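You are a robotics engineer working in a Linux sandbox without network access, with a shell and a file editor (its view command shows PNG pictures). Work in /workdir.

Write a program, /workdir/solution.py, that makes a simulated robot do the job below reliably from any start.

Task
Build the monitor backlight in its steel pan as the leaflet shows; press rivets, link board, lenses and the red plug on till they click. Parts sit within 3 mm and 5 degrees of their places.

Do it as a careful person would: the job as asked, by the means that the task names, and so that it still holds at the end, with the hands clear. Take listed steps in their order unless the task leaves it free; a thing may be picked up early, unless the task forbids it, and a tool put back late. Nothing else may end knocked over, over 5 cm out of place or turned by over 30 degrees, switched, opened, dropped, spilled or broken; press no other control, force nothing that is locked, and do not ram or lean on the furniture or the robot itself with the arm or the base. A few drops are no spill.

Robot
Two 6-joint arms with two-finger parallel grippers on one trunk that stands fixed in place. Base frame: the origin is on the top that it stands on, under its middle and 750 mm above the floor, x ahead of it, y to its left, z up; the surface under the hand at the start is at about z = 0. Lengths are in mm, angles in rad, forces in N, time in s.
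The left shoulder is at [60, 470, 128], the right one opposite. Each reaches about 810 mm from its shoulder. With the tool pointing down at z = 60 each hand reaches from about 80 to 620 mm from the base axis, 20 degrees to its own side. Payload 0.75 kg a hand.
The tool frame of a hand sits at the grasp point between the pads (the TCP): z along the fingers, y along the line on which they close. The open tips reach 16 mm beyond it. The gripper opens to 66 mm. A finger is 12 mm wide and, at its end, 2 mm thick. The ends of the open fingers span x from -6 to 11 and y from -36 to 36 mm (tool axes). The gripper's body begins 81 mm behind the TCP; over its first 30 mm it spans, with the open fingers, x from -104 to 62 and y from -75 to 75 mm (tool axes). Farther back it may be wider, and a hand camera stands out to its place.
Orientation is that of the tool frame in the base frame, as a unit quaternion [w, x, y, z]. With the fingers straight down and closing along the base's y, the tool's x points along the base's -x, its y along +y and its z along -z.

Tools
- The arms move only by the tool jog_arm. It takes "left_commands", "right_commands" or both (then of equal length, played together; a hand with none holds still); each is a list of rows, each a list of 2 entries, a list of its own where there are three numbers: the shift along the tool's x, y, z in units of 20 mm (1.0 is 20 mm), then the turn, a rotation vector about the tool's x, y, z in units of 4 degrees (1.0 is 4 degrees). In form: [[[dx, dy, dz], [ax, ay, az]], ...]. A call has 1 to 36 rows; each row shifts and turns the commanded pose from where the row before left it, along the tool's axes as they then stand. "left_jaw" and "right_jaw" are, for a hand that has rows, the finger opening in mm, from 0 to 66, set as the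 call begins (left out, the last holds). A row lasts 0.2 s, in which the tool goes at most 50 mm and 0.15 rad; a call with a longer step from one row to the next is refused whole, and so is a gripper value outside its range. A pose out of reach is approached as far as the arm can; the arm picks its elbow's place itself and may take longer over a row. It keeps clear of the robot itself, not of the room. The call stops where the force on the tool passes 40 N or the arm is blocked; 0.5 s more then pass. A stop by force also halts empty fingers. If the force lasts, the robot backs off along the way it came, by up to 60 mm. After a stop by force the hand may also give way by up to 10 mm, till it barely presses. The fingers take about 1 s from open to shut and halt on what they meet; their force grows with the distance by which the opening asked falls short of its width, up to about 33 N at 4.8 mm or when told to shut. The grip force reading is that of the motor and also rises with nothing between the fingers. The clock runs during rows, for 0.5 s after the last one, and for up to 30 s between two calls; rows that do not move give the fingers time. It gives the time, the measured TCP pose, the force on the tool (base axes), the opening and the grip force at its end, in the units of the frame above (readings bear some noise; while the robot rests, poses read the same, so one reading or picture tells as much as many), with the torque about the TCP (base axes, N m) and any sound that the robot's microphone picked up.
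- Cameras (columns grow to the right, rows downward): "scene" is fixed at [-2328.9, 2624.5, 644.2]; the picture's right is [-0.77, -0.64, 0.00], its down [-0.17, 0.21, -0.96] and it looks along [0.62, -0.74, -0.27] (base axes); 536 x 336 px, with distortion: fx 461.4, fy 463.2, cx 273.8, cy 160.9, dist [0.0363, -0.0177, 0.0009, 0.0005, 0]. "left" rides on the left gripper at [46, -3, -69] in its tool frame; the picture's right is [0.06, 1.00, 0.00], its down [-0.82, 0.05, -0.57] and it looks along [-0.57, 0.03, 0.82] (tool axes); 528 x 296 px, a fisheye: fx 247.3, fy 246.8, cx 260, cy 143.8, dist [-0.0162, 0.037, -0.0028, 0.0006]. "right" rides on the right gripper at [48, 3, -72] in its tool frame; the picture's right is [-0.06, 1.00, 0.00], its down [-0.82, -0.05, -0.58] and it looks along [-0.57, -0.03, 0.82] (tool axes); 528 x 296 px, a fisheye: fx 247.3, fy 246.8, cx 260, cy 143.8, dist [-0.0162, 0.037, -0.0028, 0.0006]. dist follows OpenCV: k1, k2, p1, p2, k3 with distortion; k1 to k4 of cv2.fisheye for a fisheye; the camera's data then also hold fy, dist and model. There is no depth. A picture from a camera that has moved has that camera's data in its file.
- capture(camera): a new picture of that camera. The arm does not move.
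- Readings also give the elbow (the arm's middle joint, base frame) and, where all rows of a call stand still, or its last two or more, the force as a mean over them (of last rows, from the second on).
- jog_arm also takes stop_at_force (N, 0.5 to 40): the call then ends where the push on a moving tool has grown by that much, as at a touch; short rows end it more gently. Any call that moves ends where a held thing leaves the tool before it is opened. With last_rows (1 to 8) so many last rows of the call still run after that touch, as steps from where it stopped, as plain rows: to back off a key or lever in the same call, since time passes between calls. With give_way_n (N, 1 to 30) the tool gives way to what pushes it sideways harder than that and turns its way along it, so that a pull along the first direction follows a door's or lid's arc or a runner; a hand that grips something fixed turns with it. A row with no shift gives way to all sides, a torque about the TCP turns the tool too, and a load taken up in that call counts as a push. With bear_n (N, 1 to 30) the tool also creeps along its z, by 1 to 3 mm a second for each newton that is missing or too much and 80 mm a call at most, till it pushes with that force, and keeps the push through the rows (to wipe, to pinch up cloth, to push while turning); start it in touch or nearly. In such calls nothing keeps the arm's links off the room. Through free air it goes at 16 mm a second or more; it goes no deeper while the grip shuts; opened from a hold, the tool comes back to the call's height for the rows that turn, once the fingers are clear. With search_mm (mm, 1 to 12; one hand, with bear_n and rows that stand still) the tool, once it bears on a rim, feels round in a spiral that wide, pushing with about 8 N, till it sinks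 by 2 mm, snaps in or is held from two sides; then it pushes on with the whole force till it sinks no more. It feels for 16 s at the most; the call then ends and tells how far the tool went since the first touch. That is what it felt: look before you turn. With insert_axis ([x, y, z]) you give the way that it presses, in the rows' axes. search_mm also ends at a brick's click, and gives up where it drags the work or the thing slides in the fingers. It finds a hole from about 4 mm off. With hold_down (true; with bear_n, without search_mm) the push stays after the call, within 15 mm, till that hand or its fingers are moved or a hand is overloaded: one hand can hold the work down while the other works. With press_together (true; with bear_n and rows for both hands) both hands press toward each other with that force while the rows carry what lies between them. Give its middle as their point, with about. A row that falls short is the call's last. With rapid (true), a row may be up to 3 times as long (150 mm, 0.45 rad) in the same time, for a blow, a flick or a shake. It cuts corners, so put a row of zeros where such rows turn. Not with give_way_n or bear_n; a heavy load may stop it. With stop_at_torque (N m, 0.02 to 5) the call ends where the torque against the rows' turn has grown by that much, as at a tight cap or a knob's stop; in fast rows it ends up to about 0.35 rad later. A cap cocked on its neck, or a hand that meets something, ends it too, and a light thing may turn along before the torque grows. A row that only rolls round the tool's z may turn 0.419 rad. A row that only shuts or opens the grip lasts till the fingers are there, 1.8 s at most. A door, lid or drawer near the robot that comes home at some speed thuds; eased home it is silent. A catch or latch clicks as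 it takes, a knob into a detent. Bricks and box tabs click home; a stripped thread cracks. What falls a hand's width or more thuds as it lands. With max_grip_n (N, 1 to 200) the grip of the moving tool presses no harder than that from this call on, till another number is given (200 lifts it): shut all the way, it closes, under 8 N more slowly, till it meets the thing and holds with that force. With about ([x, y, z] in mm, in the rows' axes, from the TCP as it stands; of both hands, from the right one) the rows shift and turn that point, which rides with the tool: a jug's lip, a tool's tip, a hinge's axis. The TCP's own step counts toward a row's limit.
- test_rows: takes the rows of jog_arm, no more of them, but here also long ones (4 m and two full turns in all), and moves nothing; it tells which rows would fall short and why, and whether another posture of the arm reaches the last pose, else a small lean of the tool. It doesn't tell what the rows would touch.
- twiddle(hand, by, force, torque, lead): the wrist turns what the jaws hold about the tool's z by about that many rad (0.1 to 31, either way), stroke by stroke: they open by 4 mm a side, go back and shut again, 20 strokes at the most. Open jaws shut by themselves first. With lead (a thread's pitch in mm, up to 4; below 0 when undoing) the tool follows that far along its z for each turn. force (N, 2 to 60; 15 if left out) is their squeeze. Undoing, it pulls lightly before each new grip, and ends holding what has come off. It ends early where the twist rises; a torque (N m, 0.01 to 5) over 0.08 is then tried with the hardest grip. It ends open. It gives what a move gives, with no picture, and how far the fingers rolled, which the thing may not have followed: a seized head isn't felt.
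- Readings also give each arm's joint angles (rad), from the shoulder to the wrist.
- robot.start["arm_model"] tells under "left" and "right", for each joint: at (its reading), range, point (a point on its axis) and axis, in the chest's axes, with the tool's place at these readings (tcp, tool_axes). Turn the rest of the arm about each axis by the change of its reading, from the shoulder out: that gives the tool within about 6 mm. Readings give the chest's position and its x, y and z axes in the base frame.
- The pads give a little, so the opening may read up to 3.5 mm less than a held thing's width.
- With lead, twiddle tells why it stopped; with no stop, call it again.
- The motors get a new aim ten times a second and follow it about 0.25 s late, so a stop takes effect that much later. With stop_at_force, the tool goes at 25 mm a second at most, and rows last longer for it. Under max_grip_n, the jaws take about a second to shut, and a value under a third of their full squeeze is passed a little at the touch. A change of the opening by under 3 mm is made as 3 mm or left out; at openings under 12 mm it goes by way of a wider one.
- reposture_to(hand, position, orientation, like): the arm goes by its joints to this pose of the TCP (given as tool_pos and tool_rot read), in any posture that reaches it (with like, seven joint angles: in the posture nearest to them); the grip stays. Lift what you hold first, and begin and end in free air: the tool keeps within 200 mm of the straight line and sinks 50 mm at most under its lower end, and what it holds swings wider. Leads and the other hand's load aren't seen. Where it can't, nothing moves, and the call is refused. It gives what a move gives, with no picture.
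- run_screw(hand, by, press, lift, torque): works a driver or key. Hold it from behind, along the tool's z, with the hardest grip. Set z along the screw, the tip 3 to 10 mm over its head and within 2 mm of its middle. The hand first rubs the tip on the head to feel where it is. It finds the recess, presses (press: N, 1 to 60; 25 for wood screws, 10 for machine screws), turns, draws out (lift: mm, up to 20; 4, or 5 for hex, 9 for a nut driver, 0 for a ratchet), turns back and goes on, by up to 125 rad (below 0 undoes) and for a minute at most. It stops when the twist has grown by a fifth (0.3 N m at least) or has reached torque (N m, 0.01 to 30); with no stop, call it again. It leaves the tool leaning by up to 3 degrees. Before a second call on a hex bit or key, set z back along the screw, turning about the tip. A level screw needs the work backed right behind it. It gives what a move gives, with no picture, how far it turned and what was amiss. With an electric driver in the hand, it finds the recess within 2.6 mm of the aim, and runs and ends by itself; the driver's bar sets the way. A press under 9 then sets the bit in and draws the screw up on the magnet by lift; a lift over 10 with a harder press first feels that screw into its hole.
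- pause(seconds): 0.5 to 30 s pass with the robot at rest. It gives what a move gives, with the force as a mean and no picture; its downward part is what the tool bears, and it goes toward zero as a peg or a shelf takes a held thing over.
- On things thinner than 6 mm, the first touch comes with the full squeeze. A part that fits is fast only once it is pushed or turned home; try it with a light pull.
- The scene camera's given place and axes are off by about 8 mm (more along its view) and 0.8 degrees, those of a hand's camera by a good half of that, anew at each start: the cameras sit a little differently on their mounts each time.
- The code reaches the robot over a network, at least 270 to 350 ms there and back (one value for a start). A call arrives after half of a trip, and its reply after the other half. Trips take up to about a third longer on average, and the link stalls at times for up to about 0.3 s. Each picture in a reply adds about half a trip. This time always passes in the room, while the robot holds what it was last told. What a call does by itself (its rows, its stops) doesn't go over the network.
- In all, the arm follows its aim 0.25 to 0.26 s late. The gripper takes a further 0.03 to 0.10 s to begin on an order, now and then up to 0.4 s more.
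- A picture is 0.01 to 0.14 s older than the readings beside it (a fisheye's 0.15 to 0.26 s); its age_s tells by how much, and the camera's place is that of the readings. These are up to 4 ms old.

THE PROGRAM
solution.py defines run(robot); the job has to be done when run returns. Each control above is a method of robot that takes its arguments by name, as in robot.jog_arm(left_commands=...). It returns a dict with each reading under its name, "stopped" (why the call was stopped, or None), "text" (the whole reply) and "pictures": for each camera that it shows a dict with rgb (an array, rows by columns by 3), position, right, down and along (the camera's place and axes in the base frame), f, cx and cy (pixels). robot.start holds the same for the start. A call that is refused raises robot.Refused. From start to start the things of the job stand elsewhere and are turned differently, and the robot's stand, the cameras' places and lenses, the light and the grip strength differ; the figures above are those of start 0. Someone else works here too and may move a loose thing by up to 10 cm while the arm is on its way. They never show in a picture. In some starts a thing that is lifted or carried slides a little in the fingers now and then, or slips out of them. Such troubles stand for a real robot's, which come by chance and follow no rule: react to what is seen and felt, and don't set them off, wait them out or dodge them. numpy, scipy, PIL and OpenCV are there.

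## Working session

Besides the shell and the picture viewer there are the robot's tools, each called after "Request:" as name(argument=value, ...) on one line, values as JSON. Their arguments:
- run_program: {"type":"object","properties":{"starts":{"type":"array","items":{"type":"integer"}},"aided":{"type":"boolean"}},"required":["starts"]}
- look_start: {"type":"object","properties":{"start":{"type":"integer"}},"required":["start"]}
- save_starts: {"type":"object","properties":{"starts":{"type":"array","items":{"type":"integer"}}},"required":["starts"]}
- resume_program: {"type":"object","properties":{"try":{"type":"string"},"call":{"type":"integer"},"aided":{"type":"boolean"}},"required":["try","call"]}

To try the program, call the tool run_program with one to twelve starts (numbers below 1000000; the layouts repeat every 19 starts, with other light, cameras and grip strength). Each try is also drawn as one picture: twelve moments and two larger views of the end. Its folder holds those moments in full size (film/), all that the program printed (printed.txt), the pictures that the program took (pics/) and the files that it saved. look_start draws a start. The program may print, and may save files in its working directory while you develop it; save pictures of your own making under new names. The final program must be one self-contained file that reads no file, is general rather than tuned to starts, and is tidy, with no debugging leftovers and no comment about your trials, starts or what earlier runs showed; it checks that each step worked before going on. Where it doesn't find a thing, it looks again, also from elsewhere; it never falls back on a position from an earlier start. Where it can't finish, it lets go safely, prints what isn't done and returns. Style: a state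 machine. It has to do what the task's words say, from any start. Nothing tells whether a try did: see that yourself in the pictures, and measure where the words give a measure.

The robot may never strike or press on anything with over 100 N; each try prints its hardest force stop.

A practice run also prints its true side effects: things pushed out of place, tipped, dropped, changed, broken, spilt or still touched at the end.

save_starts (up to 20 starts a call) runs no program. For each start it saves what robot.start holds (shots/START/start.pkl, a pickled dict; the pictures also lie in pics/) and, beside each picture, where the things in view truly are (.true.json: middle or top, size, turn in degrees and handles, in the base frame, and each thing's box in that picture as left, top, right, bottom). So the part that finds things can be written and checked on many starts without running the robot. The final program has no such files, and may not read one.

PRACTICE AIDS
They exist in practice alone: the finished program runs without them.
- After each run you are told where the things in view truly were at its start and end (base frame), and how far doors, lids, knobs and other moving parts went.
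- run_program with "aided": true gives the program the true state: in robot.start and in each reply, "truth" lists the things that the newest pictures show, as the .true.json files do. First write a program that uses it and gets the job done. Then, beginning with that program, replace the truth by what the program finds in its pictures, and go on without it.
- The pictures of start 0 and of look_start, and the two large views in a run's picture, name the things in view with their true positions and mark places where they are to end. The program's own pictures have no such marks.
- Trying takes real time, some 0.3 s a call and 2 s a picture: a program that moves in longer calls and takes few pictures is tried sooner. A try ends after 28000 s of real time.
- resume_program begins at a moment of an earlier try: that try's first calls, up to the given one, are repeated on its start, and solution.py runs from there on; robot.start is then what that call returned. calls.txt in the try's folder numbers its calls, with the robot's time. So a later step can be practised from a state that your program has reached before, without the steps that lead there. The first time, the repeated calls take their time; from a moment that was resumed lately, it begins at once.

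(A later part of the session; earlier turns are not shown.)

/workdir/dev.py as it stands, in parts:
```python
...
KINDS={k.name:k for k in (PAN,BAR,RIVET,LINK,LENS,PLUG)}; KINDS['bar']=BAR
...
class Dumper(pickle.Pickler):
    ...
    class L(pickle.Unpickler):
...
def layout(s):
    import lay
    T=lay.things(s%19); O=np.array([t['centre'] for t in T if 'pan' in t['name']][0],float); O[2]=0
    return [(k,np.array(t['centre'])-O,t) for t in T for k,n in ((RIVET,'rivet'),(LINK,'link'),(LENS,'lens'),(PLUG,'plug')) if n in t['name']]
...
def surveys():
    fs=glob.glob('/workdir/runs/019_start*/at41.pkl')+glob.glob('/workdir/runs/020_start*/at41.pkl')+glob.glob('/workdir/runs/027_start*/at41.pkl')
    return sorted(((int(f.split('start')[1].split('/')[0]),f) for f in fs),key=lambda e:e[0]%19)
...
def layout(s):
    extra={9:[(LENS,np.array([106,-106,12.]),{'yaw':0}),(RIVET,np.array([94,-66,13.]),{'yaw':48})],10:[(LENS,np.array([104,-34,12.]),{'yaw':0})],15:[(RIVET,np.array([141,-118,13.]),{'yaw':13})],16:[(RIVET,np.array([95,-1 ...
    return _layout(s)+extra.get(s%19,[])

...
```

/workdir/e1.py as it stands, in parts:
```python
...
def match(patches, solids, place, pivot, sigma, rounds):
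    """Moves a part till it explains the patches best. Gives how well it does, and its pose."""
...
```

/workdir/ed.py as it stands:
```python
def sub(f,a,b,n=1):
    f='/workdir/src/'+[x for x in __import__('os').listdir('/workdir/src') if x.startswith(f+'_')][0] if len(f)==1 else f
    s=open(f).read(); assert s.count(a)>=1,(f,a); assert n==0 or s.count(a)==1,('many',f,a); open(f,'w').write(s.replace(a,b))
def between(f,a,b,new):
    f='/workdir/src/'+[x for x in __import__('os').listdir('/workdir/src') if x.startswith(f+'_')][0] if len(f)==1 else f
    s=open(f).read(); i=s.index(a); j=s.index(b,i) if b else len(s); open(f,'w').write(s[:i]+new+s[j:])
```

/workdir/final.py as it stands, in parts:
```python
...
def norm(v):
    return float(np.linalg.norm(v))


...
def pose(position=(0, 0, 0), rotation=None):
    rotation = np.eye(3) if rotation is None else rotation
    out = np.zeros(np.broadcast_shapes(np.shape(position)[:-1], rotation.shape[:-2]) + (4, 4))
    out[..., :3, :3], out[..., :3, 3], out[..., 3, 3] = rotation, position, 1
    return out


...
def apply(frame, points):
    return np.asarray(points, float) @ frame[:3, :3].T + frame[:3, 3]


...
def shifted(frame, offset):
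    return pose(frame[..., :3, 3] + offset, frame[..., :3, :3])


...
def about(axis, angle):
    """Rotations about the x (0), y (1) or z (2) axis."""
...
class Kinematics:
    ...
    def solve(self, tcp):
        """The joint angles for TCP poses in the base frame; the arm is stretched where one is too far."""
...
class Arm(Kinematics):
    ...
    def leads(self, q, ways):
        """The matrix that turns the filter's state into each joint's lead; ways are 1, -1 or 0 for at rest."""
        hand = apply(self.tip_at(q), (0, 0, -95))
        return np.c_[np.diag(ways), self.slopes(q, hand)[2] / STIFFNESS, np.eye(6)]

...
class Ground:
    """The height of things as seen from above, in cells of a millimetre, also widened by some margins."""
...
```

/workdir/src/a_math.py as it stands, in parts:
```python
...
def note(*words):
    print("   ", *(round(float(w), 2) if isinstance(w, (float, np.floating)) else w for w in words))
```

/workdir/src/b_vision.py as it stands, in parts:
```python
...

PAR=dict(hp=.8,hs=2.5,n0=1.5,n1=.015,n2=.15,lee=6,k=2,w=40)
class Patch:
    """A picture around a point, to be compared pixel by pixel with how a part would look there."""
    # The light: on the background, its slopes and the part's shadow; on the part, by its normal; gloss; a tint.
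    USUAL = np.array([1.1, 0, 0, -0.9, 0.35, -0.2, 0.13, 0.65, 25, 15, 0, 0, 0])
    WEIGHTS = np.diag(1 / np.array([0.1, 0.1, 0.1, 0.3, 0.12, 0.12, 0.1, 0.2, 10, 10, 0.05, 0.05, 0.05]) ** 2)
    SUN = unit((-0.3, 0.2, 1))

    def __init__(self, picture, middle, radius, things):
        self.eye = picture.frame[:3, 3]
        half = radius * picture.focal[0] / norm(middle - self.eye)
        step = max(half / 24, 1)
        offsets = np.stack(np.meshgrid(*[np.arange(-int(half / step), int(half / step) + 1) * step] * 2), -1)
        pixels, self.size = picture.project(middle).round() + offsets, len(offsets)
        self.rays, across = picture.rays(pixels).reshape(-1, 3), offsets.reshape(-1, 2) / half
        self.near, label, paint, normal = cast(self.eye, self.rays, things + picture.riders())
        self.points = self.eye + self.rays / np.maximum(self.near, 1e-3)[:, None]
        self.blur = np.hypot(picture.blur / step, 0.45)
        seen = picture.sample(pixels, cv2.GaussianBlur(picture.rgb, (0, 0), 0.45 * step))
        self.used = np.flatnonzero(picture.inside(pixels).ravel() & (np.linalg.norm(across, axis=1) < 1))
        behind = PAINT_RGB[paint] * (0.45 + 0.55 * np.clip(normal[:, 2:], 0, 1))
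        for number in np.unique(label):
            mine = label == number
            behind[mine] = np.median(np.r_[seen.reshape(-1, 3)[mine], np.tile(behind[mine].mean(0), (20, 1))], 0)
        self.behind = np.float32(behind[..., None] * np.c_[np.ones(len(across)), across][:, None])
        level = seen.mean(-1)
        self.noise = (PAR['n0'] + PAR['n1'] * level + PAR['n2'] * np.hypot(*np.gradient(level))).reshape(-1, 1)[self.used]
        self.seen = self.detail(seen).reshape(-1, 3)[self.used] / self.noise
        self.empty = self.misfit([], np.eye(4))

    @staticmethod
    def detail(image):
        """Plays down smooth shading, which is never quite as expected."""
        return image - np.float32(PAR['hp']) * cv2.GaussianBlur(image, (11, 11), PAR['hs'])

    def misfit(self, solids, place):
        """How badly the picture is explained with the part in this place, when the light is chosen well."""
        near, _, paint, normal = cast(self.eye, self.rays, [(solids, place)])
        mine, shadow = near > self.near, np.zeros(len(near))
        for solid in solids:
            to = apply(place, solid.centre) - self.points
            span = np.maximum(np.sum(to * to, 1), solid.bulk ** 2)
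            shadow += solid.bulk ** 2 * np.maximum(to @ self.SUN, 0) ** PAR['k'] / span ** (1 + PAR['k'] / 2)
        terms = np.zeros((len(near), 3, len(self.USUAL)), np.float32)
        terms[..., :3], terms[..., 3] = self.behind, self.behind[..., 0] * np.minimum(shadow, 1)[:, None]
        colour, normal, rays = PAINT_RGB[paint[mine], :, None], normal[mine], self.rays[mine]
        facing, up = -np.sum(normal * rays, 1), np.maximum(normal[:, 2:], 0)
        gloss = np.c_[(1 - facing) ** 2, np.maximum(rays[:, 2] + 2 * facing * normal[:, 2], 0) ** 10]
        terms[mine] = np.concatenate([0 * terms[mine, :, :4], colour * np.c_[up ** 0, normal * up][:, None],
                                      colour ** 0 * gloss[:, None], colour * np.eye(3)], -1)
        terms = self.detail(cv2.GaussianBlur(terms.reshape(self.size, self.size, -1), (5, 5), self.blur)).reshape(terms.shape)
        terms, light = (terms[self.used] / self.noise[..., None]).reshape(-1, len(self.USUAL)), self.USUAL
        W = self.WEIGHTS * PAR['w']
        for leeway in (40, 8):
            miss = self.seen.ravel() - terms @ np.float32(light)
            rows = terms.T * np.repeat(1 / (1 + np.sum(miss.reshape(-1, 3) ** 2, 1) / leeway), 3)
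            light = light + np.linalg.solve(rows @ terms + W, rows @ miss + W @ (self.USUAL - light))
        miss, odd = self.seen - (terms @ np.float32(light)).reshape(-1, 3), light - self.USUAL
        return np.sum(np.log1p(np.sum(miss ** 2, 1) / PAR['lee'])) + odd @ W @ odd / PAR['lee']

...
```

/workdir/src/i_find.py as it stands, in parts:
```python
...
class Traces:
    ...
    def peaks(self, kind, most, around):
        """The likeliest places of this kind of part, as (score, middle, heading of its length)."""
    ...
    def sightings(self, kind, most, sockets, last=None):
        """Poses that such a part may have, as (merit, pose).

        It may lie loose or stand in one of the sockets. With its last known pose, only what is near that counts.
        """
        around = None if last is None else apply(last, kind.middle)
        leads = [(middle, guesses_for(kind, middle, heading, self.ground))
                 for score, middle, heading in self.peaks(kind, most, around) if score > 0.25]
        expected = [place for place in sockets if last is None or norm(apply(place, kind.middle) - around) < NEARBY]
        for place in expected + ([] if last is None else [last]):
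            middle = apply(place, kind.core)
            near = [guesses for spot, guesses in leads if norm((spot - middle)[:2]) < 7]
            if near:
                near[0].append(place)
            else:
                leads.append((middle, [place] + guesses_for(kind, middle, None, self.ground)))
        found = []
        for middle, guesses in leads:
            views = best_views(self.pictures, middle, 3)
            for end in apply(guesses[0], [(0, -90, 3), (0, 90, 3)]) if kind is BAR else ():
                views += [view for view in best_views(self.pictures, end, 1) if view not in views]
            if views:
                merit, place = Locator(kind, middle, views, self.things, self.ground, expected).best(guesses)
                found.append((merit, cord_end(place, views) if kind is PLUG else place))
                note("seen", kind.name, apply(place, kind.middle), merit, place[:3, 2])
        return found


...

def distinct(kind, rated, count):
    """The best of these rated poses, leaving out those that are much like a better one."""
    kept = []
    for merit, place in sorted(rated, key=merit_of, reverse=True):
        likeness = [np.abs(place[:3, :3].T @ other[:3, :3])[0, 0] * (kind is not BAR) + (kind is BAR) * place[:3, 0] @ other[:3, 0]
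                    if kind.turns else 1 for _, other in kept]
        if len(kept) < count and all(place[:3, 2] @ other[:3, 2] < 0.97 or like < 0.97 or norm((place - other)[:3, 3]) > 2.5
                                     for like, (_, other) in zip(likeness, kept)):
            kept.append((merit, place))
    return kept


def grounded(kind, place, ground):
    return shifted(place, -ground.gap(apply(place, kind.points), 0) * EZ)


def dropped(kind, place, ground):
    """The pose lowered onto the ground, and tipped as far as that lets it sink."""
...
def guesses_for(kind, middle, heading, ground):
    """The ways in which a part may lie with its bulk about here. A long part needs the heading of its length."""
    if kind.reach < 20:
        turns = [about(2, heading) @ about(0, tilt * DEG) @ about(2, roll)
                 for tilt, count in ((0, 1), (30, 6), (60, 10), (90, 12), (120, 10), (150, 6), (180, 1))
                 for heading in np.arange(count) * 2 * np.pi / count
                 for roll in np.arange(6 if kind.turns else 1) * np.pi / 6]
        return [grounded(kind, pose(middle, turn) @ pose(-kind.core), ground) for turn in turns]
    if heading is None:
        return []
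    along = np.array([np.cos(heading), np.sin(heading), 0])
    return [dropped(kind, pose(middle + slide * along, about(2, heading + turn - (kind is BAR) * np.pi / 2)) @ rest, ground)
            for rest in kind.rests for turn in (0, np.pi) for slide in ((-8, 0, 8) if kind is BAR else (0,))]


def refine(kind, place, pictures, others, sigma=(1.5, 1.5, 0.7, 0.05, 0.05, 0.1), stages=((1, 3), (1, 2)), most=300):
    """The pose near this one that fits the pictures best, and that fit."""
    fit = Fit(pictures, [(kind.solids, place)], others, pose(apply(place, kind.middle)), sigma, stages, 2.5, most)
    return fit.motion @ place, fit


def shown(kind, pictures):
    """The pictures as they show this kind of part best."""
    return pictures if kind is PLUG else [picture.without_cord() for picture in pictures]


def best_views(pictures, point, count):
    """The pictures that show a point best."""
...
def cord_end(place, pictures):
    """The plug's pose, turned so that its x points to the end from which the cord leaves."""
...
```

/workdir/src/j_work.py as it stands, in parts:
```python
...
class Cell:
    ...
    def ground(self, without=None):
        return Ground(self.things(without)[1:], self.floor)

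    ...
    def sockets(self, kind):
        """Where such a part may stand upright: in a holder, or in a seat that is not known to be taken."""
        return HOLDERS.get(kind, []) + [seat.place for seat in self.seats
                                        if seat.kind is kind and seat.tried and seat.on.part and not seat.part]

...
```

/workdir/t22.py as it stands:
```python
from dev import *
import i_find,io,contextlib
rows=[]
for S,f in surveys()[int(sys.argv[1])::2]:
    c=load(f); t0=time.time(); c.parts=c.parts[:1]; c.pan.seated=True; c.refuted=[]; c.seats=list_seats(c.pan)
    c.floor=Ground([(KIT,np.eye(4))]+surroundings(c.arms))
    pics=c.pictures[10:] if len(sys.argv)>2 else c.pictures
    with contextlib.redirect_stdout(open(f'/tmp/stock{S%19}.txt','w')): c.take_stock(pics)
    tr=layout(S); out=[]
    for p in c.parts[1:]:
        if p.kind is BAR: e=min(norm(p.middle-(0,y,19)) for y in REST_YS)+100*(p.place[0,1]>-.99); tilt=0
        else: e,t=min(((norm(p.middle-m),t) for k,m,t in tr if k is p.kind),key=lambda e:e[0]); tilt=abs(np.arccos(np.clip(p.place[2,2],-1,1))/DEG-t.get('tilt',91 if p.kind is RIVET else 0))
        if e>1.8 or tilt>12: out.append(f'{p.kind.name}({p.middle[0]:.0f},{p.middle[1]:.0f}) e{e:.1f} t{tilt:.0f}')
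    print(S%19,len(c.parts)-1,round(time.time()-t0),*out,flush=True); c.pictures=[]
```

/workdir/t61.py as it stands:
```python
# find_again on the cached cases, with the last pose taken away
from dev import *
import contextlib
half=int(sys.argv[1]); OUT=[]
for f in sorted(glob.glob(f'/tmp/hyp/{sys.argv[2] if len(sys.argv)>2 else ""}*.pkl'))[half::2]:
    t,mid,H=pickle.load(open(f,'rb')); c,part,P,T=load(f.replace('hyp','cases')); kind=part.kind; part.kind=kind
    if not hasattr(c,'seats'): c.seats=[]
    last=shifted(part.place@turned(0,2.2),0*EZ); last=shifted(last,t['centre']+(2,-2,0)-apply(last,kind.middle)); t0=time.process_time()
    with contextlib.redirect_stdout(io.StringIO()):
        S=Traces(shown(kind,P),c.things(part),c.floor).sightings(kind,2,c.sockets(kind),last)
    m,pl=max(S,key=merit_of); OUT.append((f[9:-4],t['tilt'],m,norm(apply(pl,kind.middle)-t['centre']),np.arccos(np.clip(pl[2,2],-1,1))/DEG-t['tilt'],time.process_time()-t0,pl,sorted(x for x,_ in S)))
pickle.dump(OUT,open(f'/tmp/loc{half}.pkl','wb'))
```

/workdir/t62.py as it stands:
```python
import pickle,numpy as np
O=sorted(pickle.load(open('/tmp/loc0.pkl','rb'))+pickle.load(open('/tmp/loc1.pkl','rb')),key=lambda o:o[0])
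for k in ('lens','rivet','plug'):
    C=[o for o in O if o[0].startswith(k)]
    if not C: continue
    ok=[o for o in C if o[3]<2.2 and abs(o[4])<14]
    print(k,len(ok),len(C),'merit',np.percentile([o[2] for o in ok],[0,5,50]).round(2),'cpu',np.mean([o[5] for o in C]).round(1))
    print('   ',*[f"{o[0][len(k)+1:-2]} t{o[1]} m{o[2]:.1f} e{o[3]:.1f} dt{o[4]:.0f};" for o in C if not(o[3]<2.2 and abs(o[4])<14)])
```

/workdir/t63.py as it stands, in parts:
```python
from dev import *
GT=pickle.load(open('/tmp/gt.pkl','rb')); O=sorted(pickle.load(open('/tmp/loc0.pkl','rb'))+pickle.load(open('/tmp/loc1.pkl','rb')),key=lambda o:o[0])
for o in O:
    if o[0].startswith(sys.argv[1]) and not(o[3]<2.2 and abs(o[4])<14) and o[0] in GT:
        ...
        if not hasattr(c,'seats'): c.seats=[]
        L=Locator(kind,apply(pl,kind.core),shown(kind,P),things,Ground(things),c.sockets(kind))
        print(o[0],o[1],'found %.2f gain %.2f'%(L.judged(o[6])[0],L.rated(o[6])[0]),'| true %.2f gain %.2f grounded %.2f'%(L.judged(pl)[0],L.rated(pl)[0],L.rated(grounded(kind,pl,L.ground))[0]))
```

```bash
cd /workdir; sed -i 's/PAR=dict(hp=.8,hs=2.5,n0=1.5,n1=.015,n2=.15,lee=6,k=2,w=40)/PAR=dict(hp=.8,hs=2.0,n0=1.5,n1=.015,n2=.2,lee=4,k=2,w=40)/' src/b_vision.py; export OMP_NUM_THREADS=1; time (python3 t61.py 0 & python3 t61.py 1; wait); python3 t62.py; python3 t63.py rivet | cut -c7-
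```

```text
lens 68 71 merit [0.94 1.19 2.77] cpu 1.1
    62_426 t42 m0.0 e3.2 dt78; 62_470 t42 m0.1 e2.9 dt-12; 68_684 t0 m1.1 e2.3 dt7;
rivet 66 106 merit [0.9  1.   1.49] cpu 1.3
    39_141 t0 m2.7 e7.5 dt179; 39_163 t91 m-0.1 e2.8 dt48; 39_169 t91 m-0.1 e2.8 dt-35; 39_177 t0 m2.8 e6.8 dt179; 57_166 t26 m2.7 e6.7 dt127; 57_181 t31 m2.9 e7.1 dt119; 57_297 t91 m1.2 e6.8 dt-4; 62_108 t91 m1.0 e5.4 dt-13; 62_163 t91 m1.0 e7.2 dt-5; 62_194 t91 m0.8 e5.2 dt-32; 64_112 t91 m1.1 e6.5 dt-3; 64_146 t91 m1.9 e6.2 dt-12; 65_102 t91 m0.7 e4.1 dt-13; 68_102 t91 m1.2 e6.2 dt-7; 68_150 t91 m0.7 e4.9 dt-46; 71_193 t91 m0.8 e5.9 dt-10; 71_309 t0 m2.1 e2.7 dt4; 72_211 t37 m2.7 e6.0 dt114; 72_280 t180 m2.6 e6.3 dt-178; 72_296 t180 m2.6 e6.5 dt-179; 72_316 t180 m2.7 e6.5 dt-179; 73_199 t34 m3.0 e6.3 dt115; 73_362 t91 m1.6 e3.8 dt31; 73_382 t91 m2.0 e3.7 dt24; 73_404 t91 m1.6 e4.5 dt-84; 73_436 t91 m1.0 e7.2 dt-5; 73_522 t91 m1.7 e25.4 dt-49; 73_526 t98 m1.6 e5.4 dt32; 73_530 t91 m2.0 e4.6 dt27; 73_583 t98 m-0.2 e2.8 dt28; 73_606 t91 m1.1 e5.7 dt-10; 73_635 t98 m-0.4 e2.8 dt28; 73_688 t98 m-0.2 e2.8 dt28; 74_189 t180 m3.1 e6.4 dt-178; 74_242 t180 m2.5 e6.2 dt-178; 74_321 t180 m2.8 e6.2 dt-178; 74_574 t180 m2.9 e6.1 dt-179; 74_638 t180 m3.1 e6.2 dt-178; 74_671 t180 m2.9 e6.2 dt-178; 74_758 t180 m2.8 e6.3 dt-178;
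plug 35 41 merit [1.09 1.47 2.58] cpu 3.4
    57_1090 t60 m1.1 e6.1 dt-24; 57_1105 t63 m1.0 e5.6 dt31; 57_1167 t56 m1.3 e3.2 dt7; 57_1180 t9 m-0.0 e8.0 dt81; 57_919 t31 m1.1 e3.4 dt27; 57_978 t22 m0.7 e12.0 dt0;
39_163_0 91 found -0.44 gain -0.13 | true 0.32 gain 0.32 grounded -0.63
39_177_1 0 found 2.57 gain 1.84 | true 2.22 gain 1.95 grounded 0.67
57_166_1 26 found 2.65 gain 1.91 | true 2.94 gain 1.97 grounded 1.19
57_181_1 31 found 2.59 gain 2.03 | true 3.07 gain 2.21 grounded 1.48
57_297_0 91 found 1.20 gain 0.43 | true 1.45 gain 0.68 grounded 0.68
62_108_0 91 found 0.94 gain 0.39 | true 1.20 gain 0.55 grounded 0.55
62_163_0 91 found 1.05 gain 0.36 | true 1.17 gain 0.54 grounded 0.54
62_194_0 91 found 0.78 gain 0.33 | true 1.06 gain 0.42 grounded 0.41
64_146_0 91 found 1.99 gain 1.34 | true 2.48 gain 1.63 grounded 1.62
65_102_0 91 found 0.77 gain 0.42 | true 1.04 gain 0.52 grounded 0.52
68_102_0 91 found 1.14 gain 0.47 | true 1.18 gain 0.55 grounded 0.51
68_150_0 91 found 0.72 gain 0.23 | true 1.25 gain 0.62 grounded 0.61
71_193_0 91 found 0.78 gain 0.39 | true 1.15 gain 0.56 grounded 0.55
71_309_0 0 found 1.92 gain 1.26 | true 2.01 gain 1.37 grounded 1.33
72_280_1 180 found 2.35 gain 1.55 | true 2.39 gain 1.61 grounded 1.61
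72_296_1 180 found 2.46 gain 1.61 | true 2.38 gain 1.62 grounded 1.61
72_316_1 180 found 2.47 gain 1.68 | true 2.38 gain 1.66 grounded 1.65
73_199_1 34 found 2.69 gain 2.14 | true 3.16 gain 2.26 grounded 1.22
73_382_0 91 found 1.70 gain 1.57 | true 2.14 gain 1.82 grounded 0.88
73_404_0 91 found 1.65 gain 1.09 | true 1.76 gain 1.68 grounded 0.40
73_436_1 91 found 0.96 gain 0.48 | true 1.30 gain 0.68 grounded 0.70
73_526_0 98 found 1.51 gain 1.18 | true 1.87 gain 1.48 grounded 0.16
73_606_0 91 found 1.14 gain 0.58 | true 1.50 gain 0.78 grounded 0.76
74_189_1 180 found 2.91 gain 1.96 | true 2.81 gain 1.98 grounded 1.97
74_242_1 180 found 2.31 gain 1.42 | true 2.22 gain 1.45 grounded 1.44
74_321_1 180 found 2.62 gain 1.70 | true 2.57 gain 1.73 grounded 1.72
74_574_1 180 found 2.71 gain 1.78 | true 2.63 gain 1.77 grounded 1.76
74_638_1 180 found 2.81 gain 1.87 | true 2.73 gain 1.84 grounded 1.86
74_671_1 180 found 2.64 gain 1.76 | true 2.57 gain 1.76 grounded 1.76
74_758_1 180 found 2.65 gain 1.74 | true 2.57 gain 1.75 grounded 1.75
real	3m10.460s
user	6m0.351s
sys	0m4.889s
```

```bash
cd /workdir; python3 - <<'E'
from ed import *
sub('b','''PAR=dict(hp=.8,hs=2.0,n0=1.5,n1=.015,n2=.2,lee=4,k=2,w=40)
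''','')
sub('b','np.diag(1 / np.array([0.1, 0.1, 0.1, 0.3,','np.diag(40 / np.array([0.1, 0.1, 0.1, 0.3,')
sub('b','''    def __init__(self, picture, middle, radius, things):
        self.eye = picture.frame[:3, 3]
''','''    def __init__(self, picture, middle, radius, things, fine):
        self.eye, self.fine = picture.frame[:3, 3], fine
''')
sub('b','step = max(half / 24, 1)','step = max(half / (24 if fine else 15), 1)')
sub('b',"(PAR['n0'] + PAR['n1'] * level + PAR['n2'] * np.hypot","(1.5 + 0.015 * level + 0.2 * np.hypot")
sub('b','''    @staticmethod
    def detail(image):
        """Plays down smooth shading, which is never quite as expected."""
        return image - np.float32(PAR['hp']) * cv2.GaussianBlur(image, (11, 11), PAR['hs'])
''','''    def detail(self, image):
        """A fine patch plays down smooth shading, which is never quite as expected."""
        return image - np.float32(0.8) * cv2.GaussianBlur(image, (9, 9), 2.0) if self.fine else image
''')
sub('b',"** PAR['k'] / span ** (1 + PAR['k'] / 2)","** 2 / span ** 2")
sub('b','''        W = self.WEIGHTS * PAR['w']
''','')
sub('b','''np.linalg.solve(rows @ terms + W, rows @ miss + W @ (self.USUAL - light))''','''np.linalg.solve(rows @ terms + self.WEIGHTS,
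                                            rows @ miss + self.WEIGHTS @ (self.USUAL - light))''')
sub('b',"/ PAR['lee'])) + odd @ W @ odd / PAR['lee']","/ 4)) + odd @ self.WEIGHTS @ odd / 4")
between('i','        leads = [(middle, guesses_for','def distinct(','''        leads = [(middle, heading, []) for score, middle, heading in self.peaks(kind, most, around) if score > 0.25]
        expected = [place for place in sockets if last is None or norm(apply(place, kind.middle) - around) < NEARBY]
        for place in expected + ([] if last is None else [last]):
            middle = apply(place, kind.core)
            near = [known for spot, _, known in leads if norm((spot - middle)[:2]) < 7]
            if near:
                near[0].append(place)
            else:
                leads.append((middle, np.arctan2(*place[1::-1, int(kind is BAR)]), [place]))
        found = []
        for middle, heading, known in leads:
            views = best_views(self.pictures, middle, 3)
            for end in middle + np.outer((-90, 90), about(2, heading)[:, 0]) if kind is BAR else ():
                views += [view for view in best_views(self.pictures, end, 1) if view not in views]
            if views:
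                merit, place = Locator(kind, views, self.things, self.ground, expected).best(middle, heading, known)
                found.append((merit, cord_end(place, views) if kind is PLUG else place))
                note("seen", kind.name, apply(place, kind.middle), merit, place[:3, 2])
        return found


class Locator:
    """Finds how a part lies, on the ground or in one of the sockets."""

    def __init__(self, kind, views, things, ground, sockets):
        self.kind, self.views, self.things, self.ground, self.sockets = kind, views, things, ground, sockets
        self.patches = []

    def best(self, middle, heading, known):
        """The merit and pose of the best fit near a point; known poses are tried as well."""
        kind, tried = self.kind, []
        for fine, count, steps in ((False, 5, (2.0, 1.0)), (True, 9, (1.0,))):
            self.patches = [Patch(view, middle, kind.reach + 7, self.things, fine) for view in self.views]
            guesses = known + [place for _, place in tried] + guesses_for(kind, middle, heading, self.ground)
            tried = distinct(kind, [self.rated(guess) for guess in guesses], count)
            if not fine and tried[0][0] < 0.2:
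                return tried[0]
            tried = distinct(kind, [self.climb(gain, place, steps) for gain, place in tried], 5)
            middle = apply(tried[0][1], kind.core)
        over = pose(kind.core, about(0, np.pi)) @ pose(-kind.core)
        tried += [self.rated(self.rested(place @ over)) for _, place in tried[:2]]
        return max((self.judged(self.climb(gain, place, (0.5,))[1]) for gain, place in tried), key=merit_of)

    def socketed(self, place):
        return place[2, 2] > 0.75 and any(norm(place[:3, 3] - s[:3, 3]) < 2 + self.kind.engaged for s in self.sockets)

    def rested(self, place):
        return place if self.socketed(place) else grounded(self.kind, place, self.ground)

    def rated(self, place):
        return np.mean([patch.gain(self.kind.solids, place) for patch in self.patches]), place

    def climb(self, gain, place, steps):
        """Shifts and turns the part step by step for as long as that explains the pictures better."""
        kind = self.kind
        for step in steps:
            for axis in (0, 1, 2, 3, 4, 5)[:5 + bool(kind.turns)]:
                for way in (step, -step) if axis != 2 or self.socketed(place) else ():
                    before = gain
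                    for _ in range(3):
                        turn = pose(kind.core, about(axis % 3, 1.3 * way / kind.reach)) @ pose(-kind.core)
                        tried = self.rated(self.rested(place @ turn if axis > 2 else shifted(place, way * np.eye(3)[axis])))
                        if tried[0] <= gain:
                            break
                        gain, place = tried
                    if gain > before:
                        break
        return gain, place

    def judged(self, place):
        """The merit of a pose after fitting its edges, and that pose."""
        kind = self.kind
        if kind.reach > 20:
            place, _ = refine(kind, place, self.views, self.things, (3, 3, 1, 0.1, 0.1, 0.25), ((2, 5), (1, 3)), 120)
        place, fit = refine(kind, place, self.views, self.things)
        points, amiss = apply(place, kind.points), 0.0
        if not self.socketed(place):
            hovers, sunk = self.ground.gap(points, 2), -self.ground.gap(points, -2)
            topples = apply(grounded(kind, place, self.ground) - dropped(kind, place, self.ground), kind.middle)[2]
            amiss = 0.2 * np.clip(max(hovers, sunk) - 1, 0, 3) + 0.06 * np.clip(topples - 0.3, 0, 2) * (kind is not PLUG)
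        return 0.6 * fit.support + self.rated(place)[0] - amiss, place


''')
sub('i','''    if heading is None:
        return []
''','')
s=open('t63.py').read().replace("L=Locator(kind,apply(pl,kind.core),shown(kind,P),things,Ground(things),c.sockets(kind))","L=Locator(kind,shown(kind,P),things,Ground(things),c.sockets(kind)); L.patches=[Patch(v,apply(pl,kind.core),kind.reach+7,things,True) for v in L.views]"); open('t63.py','w').write(s)
E
export OMP_NUM_THREADS=1; time (python3 t61.py 0 & python3 t61.py 1; wait); python3 t62.py; python3 t63.py rivet | cut -c7-
```

```text
lens 69 71 merit [0.71 0.98 2.33] cpu 1.1
    65_347 t14 m0.8 e0.7 dt139; 68_684 t0 m0.9 e2.3 dt5;
rivet 78 106 merit [0.7  0.83 1.15] cpu 1.4
    39_141 t0 m2.2 e7.5 dt178; 39_163 t91 m0.1 e2.8 dt48; 39_169 t91 m0.1 e10.5 dt-66; 39_177 t0 m2.2 e7.1 dt179; 65_102 t91 m0.6 e4.1 dt-14; 71_129 t91 m0.7 e5.8 dt-13; 72_296 t180 m2.0 e6.5 dt-178; 72_316 t180 m2.2 e6.5 dt-179; 72_415 t105 m1.5 e1.2 dt-15; 72_419 t105 m1.7 e1.4 dt-17; 73_362 t91 m1.4 e4.0 dt39; 73_382 t91 m1.7 e3.6 dt23; 73_404 t91 m1.3 e8.6 dt33; 73_522 t91 m1.4 e21.4 dt48; 73_526 t98 m1.4 e4.3 dt-50; 73_530 t91 m1.7 e3.5 dt23; 73_583 t98 m-0.1 e2.8 dt28; 73_635 t98 m-0.2 e2.8 dt28; 73_688 t98 m0.1 e2.8 dt28; 74_189 t180 m2.5 e6.5 dt-177; 74_209 t180 m2.3 e6.2 dt-179; 74_242 t180 m2.0 e6.4 dt-177; 74_275 t180 m2.0 e6.5 dt-178; 74_321 t180 m2.3 e6.2 dt-178; 74_638 t180 m2.4 e6.2 dt-178; 74_671 t180 m2.3 e6.2 dt-177; 74_758 t180 m2.3 e6.3 dt-178; 74_778 t180 m2.2 e6.4 dt-177;
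plug 37 41 merit [0.83 1.05 2.15] cpu 3.7
    57_1167 t56 m1.1 e5.3 dt-23; 57_1180 t9 m0.2 e7.8 dt111; 57_919 t31 m0.8 e2.3 dt-6; 57_978 t22 m0.7 e8.9 dt33;
39_163_0 91 found -0.57 gain -0.13 | true 0.05 gain 0.31 grounded -0.62
39_177_1 0 found 2.24 gain 1.82 | true 1.84 gain 1.93 grounded 0.68
65_102_0 91 found 0.62 gain 0.42 | true 0.82 gain 0.51 grounded 0.51
71_129_0 91 found 0.59 gain 0.41 | true 0.81 gain 0.46 grounded 0.46
72_296_1 180 found 2.08 gain 1.57 | true 2.05 gain 1.59 grounded 1.59
72_316_1 180 found 2.13 gain 1.65 | true 2.06 gain 1.63 grounded 1.62
72_415_0 105 found 1.39 gain 1.31 | true 1.29 gain 1.50 grounded 0.97
72_419_0 105 found 1.70 gain 1.41 | true 1.31 gain 1.57 grounded 1.01
73_382_0 91 found 1.55 gain 1.56 | true 1.89 gain 1.80 grounded 0.88
73_404_0 91 found 1.30 gain 1.05 | true 1.46 gain 1.66 grounded 0.40
73_526_0 98 found 1.38 gain 1.08 | true 1.61 gain 1.47 grounded 0.17
74_189_1 180 found 2.50 gain 1.93 | true 2.46 gain 1.96 grounded 1.94
74_209_1 180 found 2.23 gain 1.69 | true 2.18 gain 1.70 grounded 1.71
74_242_1 180 found 1.95 gain 1.40 | true 1.89 gain 1.43 grounded 1.42
74_275_1 180 found 1.89 gain 1.39 | true 1.89 gain 1.42 grounded 1.43
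74_321_1 180 found 2.22 gain 1.68 | true 2.20 gain 1.70 grounded 1.69
74_638_1 180 found 2.42 gain 1.86 | true 2.37 gain 1.82 grounded 1.84
74_671_1 180 found 2.28 gain 1.73 | true 2.22 gain 1.74 grounded 1.74
74_758_1 180 found 2.26 gain 1.71 | true 2.21 gain 1.72 grounded 1.72
74_778_1 180 found 2.18 gain 1.64 | true 2.13 gain 1.64 grounded 1.64
real	3m18.914s
user	6m17.747s
sys	0m4.631s
```

```bash
cd /workdir; python3 - <<'E'
from ed import *
sub('i','((False, 5, (2.0, 1.0)), (True, 9, (1.0,)))','((False, 5, (2.0, 1.0)), (True, 8, (1.4,)), (True, 8, (0.8,)))')
E
export OMP_NUM_THREADS=1; time (python3 t61.py 0 rivet & python3 t61.py 1 rivet; wait); python3 t62.py; sed -i 's/c.take_stock(pics)/c.take_stock(pics)/' t22.py; (python3 t22.py 0 > /tmp/a0.txt & python3 t22.py 1 > /tmp/a1.txt; wait); sort -n /tmp/a0.txt /tmp/a1.txt
```

```text
rivet 80 106 merit [0.76 0.86 1.16] cpu 1.4
    39_141 t0 m2.2 e7.5 dt178; 39_163 t91 m0.1 e2.8 dt48; 39_169 t91 m0.2 e9.7 dt-69; 39_177 t0 m2.3 e7.1 dt179; 71_193 t91 m0.9 e0.6 dt-14; 72_296 t180 m2.1 e6.5 dt-178; 72_316 t180 m2.2 e6.4 dt-179; 72_415 t105 m1.5 e1.2 dt-15; 72_419 t105 m1.7 e1.2 dt-15; 73_362 t91 m1.3 e4.1 dt28; 73_382 t91 m1.7 e3.6 dt29; 73_404 t91 m1.3 e8.6 dt35; 73_522 t91 m1.4 e24.4 dt-55; 73_526 t98 m1.3 e4.3 dt-52; 73_583 t98 m-0.1 e2.8 dt28; 73_635 t98 m-0.2 e2.8 dt28; 73_688 t98 m0.1 e2.8 dt28; 74_189 t180 m2.5 e6.5 dt-178; 74_242 t180 m2.0 e6.2 dt-178; 74_275 t180 m1.9 e6.2 dt-179; 74_321 t180 m2.2 e6.2 dt-178; 74_574 t180 m2.3 e6.1 dt-178; 74_638 t180 m2.4 e6.3 dt-178; 74_671 t180 m2.3 e6.3 dt-177; 74_758 t180 m2.3 e6.3 dt-178; 74_778 t180 m2.2 e6.4 dt-177;
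0 10 26
1 11 23
2 11 25 rivet(-48,-375) e0.8 t12
3 11 25
4 11 25 rivet(-111,-356) e4.4 t29
5 8 25
6 11 26
7 11 25
8 9 28
9 11 26 rivet(93,-67) e0.8 t21
10 11 27
11 12 28
12 10 25
13 12 27
14 11 25 lens(97,5) e1.1 t175
15 10 24 lens(139,103) e1.4 t175
16 11 23
17 12 24 lens(105,-134) e1.3 t173
18 11 25 lens(133,46) e1.2 t172
real	1m20.425s
user	2m25.207s
sys	0m2.113s
```

```bash
cd /workdir; cat > t66.py <<'E'
from dev import *
import re
R={}
for S,f in surveys():
    tr=layout(S)
    for l in open(f'/tmp/stock{S%19}.txt'):
        m=re.match(r'\s+seen ([a-z ]+) \[(.*?)\] (\S+)',l)
        if not m: continue
        k=KINDS[m[1]]; p=np.array(m[2].split(),float)
        ok=min(norm(p-(0,y,19)) for y in REST_YS)<5 if k is BAR else min(norm(p-x) for kk,x,t in tr if kk is k)<6
        R.setdefault((k.name,ok),[]).append((float(m[3]),S%19,p.round().astype(int).tolist()))
for (k,ok),v in sorted(R.items()):
    v.sort(reverse=not ok); print(k,ok,len(v),*[f'{a:.2f}@{b}{c if not ok else ""}' for a,b,c in v[:8]])
E
python3 t66.py
```

```text
lens False 38 0.06@11[-142, -36, 15] 0.01@4[-142, -37, 17] -0.04@9[-143, -37, 15] -0.06@11[-141, -1, 15] -0.23@12[-141, 30, 15] -0.29@16[-141, 35, 15] -0.30@1[-141, -37, 15] -0.36@18[-141, 16, 15]
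lens True 114 0.09@15 0.63@0 0.66@3 0.74@15 0.78@7 0.78@10 0.81@0 0.83@6
light bar False 1 -0.37@18[-10, 145, 21]
light bar True 38 1.07@12 1.07@15 1.11@8 1.13@9 1.19@16 1.19@18 1.23@10 1.25@3
link board False 29 0.03@9[-96, -316, 15] -0.26@15[-1, -324, 13] -0.36@18[-19, -304, 15] -0.46@6[-57, -260, 15] -0.54@4[-108, -218, 15] -0.56@5[-76, -369, 8] -0.57@7[-109, -218, 15] -0.58@9[-77, -355, 12]
link board True 19 0.84@12 1.08@10 1.10@14 1.11@11 1.19@9 1.33@5 1.34@7 1.36@4
plug False 53 0.20@11[61, 129, 18] -0.03@4[61, 144, 17] -0.17@16[90, 73, 14] -0.17@1[63, 142, 17] -0.22@7[91, 38, 21] -0.34@12[121, -24, 17] -0.40@15[89, -17, 18] -0.52@5[77, 99, 16]
plug True 21 2.15@3 2.16@18 2.24@18 2.25@15 2.26@17 2.27@14 2.33@6 2.33@7
rivet False 76 0.62@11[57, 121, 15] 0.45@8[58, 121, 16] 0.32@11[57, 142, 29] 0.23@8[-15, 236, 17] 0.16@13[64, 171, 20] 0.08@3[62, 238, 26] 0.07@5[127, 108, 29] 0.06@2[101, 130, 23]
rivet True 38 0.67@8 0.78@2 0.79@4 0.79@5 0.81@14 0.85@5 0.86@9 0.87@12
```

```bash
cd /workdir; cat t36.py; python3 t36.py 029 rivet 210 | head -60
```

```text
import re,glob,sys
kind=sys.argv[2]
for f in sorted(glob.glob(f'runs/{sys.argv[1]}_start*/log.txt')):
    s=f.split('start')[1].split('/')[0]; cur=None; out=''; 
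    for l in open(f):
        l=re.sub(r'\[ +','[',re.sub(r' +',' ',l.strip()))
        if re.match(r'[A-Z]{3}',l):
            cur=l.split()
            if out and cur[0] not in('FIT',): print(out[:int(sys.argv[3])]); out=''
            continue
        if not cur or cur[1]!=kind: continue
        num=lambda t:[float(v) for v in t.split()]
        br=re.findall(r'\[([^\]]*)\]',l)
        if l.startswith('plan'): lean=l.split()[1][0]+br[0].replace(' ','')
        if cur[0]=='ALIGN':
            if not out: out=f'{s} {cur[-2][2:]} {lean}'
            if l.startswith('watch'): out+=' w-' if 'inf' in l else ' W'
            if l.startswith('bearer'): out+=' off%.1f'%num(br[1])[0]
        if cur[0]=='FIT':
            if l.startswith('tap'): out+=' | %.1f,%.1f,%.1f'%tuple(num(br[1]))
            if l.startswith('push'): out+=' >%.1f%s'%(num(br[0])[2],'!' if 'True' in l else '')
57 125 r2,0 w- off-0.4 | -0.8,-0.3,3.5 >2.9 >2.8 >2.9 >-0.5
57 194 r-5,10 W off-1.4 | -0.7,0.0,5.5 >5.5 | -0.1,-1.1,3.9 >2.5 >2.4 >2.5 >-1.3
57 250 r0,10 W off-1.3 | -0.8,0.4,3.7 >3.6 >3.5 >3.6 >1.5
57 310 r41,-50 w- off-0.2 | -0.5,-0.1,3.4 >3.1 >2.7 >2.8 >0.8
57 376 r-52,40 w- off-0.5 | -0.2,0.7,3.1 >0.1 >-1.4 >-1.3 >-1.7
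60 148 r41,-50 w- off0.7 | 0.1,-0.3,2.5 >1.1 >-0.1!
62 146 r41,-50 W off-0.9 | -0.7,-0.0,7.9 >4.5 >1.3!
62 209 r-48,40 W off0.1 | -1.4,0.4,5.8 >5.8 | 0.4,-0.4,2.4 >0.4 >0.2 >0.3 >-0.1!
64 130 l42,-50 W off0.7 | 0.9,-0.5,4.5 >2.0!
65 117 r-46,40 w- off0.7 | 0.3,-0.9,4.3 >-0.7 >-0.9 >-0.7 >-1.1
65 157 r43,-50 w- off0.9 | 0.6,-0.5,1.6 >-0.4!
66 127 r41,-50 w- off0.0 | 0.9,-0.0,3.4 >0.3 >-0.9!
66 183 r42,-50 w- off-0.1 | 0.6,0.2,5.7 >0.4 >-0.2 >0.1 >-0.4
68 186 r42,-50 W off-0.7
68 264 r43,-50 W off-0.7
68 296 r42,-50 W off-0.7 | 0.4,-0.4,3.8 >3.3 >1.0 >1.1 >0.4!
68 354 r-53,40 w- off1.5 | 0.9,0.1,3.6 >3.5 >-1.0 >-0.8 >-1.1
71 168 r41,-50 W off0.0 | 1.9,-1.6,8.6 >8.8 | 0.2,-0.7,8.4 >8.7 | -0.8,2.2,8.2 >2.8 >2.1!
71 206 r42,-50 w- off-0.8 | -0.2,-0.1,5.8 >5.9 | 0.8,0.7,5.5 >5.8 | 1.3,-0.1,5.5 >5.8 | -0.5,-0.1,5.8 >5.9 | 0.8,0.1,5.8 >5.8
71 231 r42,-50 w- off-0.9 | 0.3,0.2,6.9 >7.0 | -1.4,-0.7,3.9 >4.1 >3.8 >3.5 >-0.3
71 264 r-7,0 w- off-1.1 | 0.8,0.2,5.3 >5.5 | -0.3,0.5,5.2 >5.2 >5.4 | -0.7,-1.3,5.1 >5.3 >5.3 >5.2 >2.9
71 344 l-14,-20 w- off-1.2
71 349 l-14,-20 w- off-1.5
71 354 l-14,-20 w- off-1.8
71 359 l-14,-20
71 382 l-11,-10 w- off-2.6
71 387 l-11,-10 w- off-2.7 | 0.2,0.1,5.9 >5.8 | -0.1,-0.5,6.1 >6.0 | 0.1,0.6,5.8 >5.8 | -1.2,-0.5,5.9 >5.8 | -0.2,-0.1,6.0 >5.9
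71 412 l-11,-10 w- off-2.7 | 0.3,-0.3,6.2 >6.1 | -0.6,0.1,6.2 >6.1 | 1.0,0.8,6.2 >6.1 | 0.6,0.1,6.1 >6.0 | -0.8,1.0,6.1 >6.0
71 437 l-11,-10
71 465 r22,20 W off-2.6 | 3.6,-4.2,7.3 >7.4 | 0.2,0.4,7.2 >7.4 | -1.2,0.8,7.0 >7.2 | 2.5,-2.3,7.2 >7.4 | 2.3,-3.3,7.1 >7.4
71 494 r22,20 W off-2.7 | 0.3,0.7,7.4 >7.6 | -0.7,1.0,7.4 >7.5 | -0.5,-0.2,7.5 >7.7 | -0.5,0.1,7.2 >7.5 | -0.5,-1.1,7.4 >7.6
71 523 r22,20 W off-2.6 | 1.5,-2.1,7.7 >7.8 | 0.2,1.3,7.9 >8.1 | 0.2,0.1,7.6 >7.7 | -1.3,0.4,7.6 >7.7 | -0.5,0.1,7.6 >7.7
72 121 r41,-50 w- off-0.6 | 0.9,-0.1,2.8 >0.3 >-0.6!
72 174 r41,-50 w- off-1.9 | 1.9,-2.9,6.5 >6.4 | -0.7,-0.4,3.5 >3.2 >2.3 >2.2 >-0.8
72 251 r39,-50 w- off-1.4 | 0.1,-0.1,1.6 >-1.2 >-1.7 >-1.8 >-2.2
72 331 l-8,-10 w- off-1.6
72 336 l-8,-10 w- off-1.8 | -0.0,0.1,2.9 >-0.4 >-0.6 >-0.5 >-0.7
72 365 l-12,-10 w- off-2.1 | 0.7,-1.0,3.9 >-1.2 >-1.7 >-1.7 >-2.2
72 399 r8,10 w- off-2.2 | 0.1,-0.4,3.2 >0.3 >-0.0 >-0.1 >-1.9
72 442 l-46,40 W off-1.7 | 0.8,0.0,5.0 >2.4 >-2.3 >-2.4 >-6.6
72 535 r40,-50 w- off-2.1
72 540 r40,-50 w- off-2.8
72 545 r40,-50 w- off-2.8
72 550 r40,-50
72 573 r-50,40 w- off-3.4
72 578 r-50,40 w- off-3.6
72 583 r-50,40 w- off-3.5 | -0.2,-0.3,4.0 >3.9 >2.6 >1.9 >-1.8
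73 120 r40,-50 W off-1.2 | 0.6,0.3,7.5 >7.5 | -0.0,-0.6,7.7 >7.6 | 0.1,0.1,7.6 >7.5 | -0.6,0.6,7.6 >7.5 | -0.5,-0.4,7.5 >7.4
73 150 r40,-50 W off-1.8 | -0.1,0.5,7.8 >7.7 | 0.7,0.1,7.5 >7.4 | 0.2,-0.2,7.8 >7.7 | -0.1,-0.1,7.5 >7.4 | -1.2,-1.5,7.8 >7.7
73 179 r40,-50 W off-3.2 | 0.3,0.5,4.3 >4.2 >3.1 >2.7 >1.1
73 215 r8,0 w- off-3.2 | 0.6,0.9,6.0 >5.9 | 0.8,-0.1,6.0 >5.9 | 0.1,-0.1,6.1 >6.0 | -0.9,-0.5,5.9 >5.8 | 0.2,-0.2,5.8 >5.7
73 240 r8,0 w- off-3.3
73 245 r8,0 w- off-3.5
73 250 r8,0
73 346 r-48,40 w- off-3.8 | -0.4,-0.8,1.8 >1.7 >1.6 >1.6 >-6.6
73 502 r41,-50 W off-3.8 | 1.0,-1.1,5.4 >5.3 >5.2 >5.2 >0.2
73 567 r41,-50 w- off-3.4 | -0.5,-0.4,3.3 >3.2 >2.3 >1.2 >-7.2
73 619 r-49,40 w- off-4.2 | 0.1,0.6,2.8 >2.5 >2.5 >2.5 >-6.7
73 672 r-49,40 w- off-4.4 | 0.5,0.1,2.3 >1.3 >0.8 >0.8 >-4.8
74 147 r-45,40 w- off0.1 | 0.6,-0.3,3.0 >1.4 >1.2 >1.4 >0.9
```

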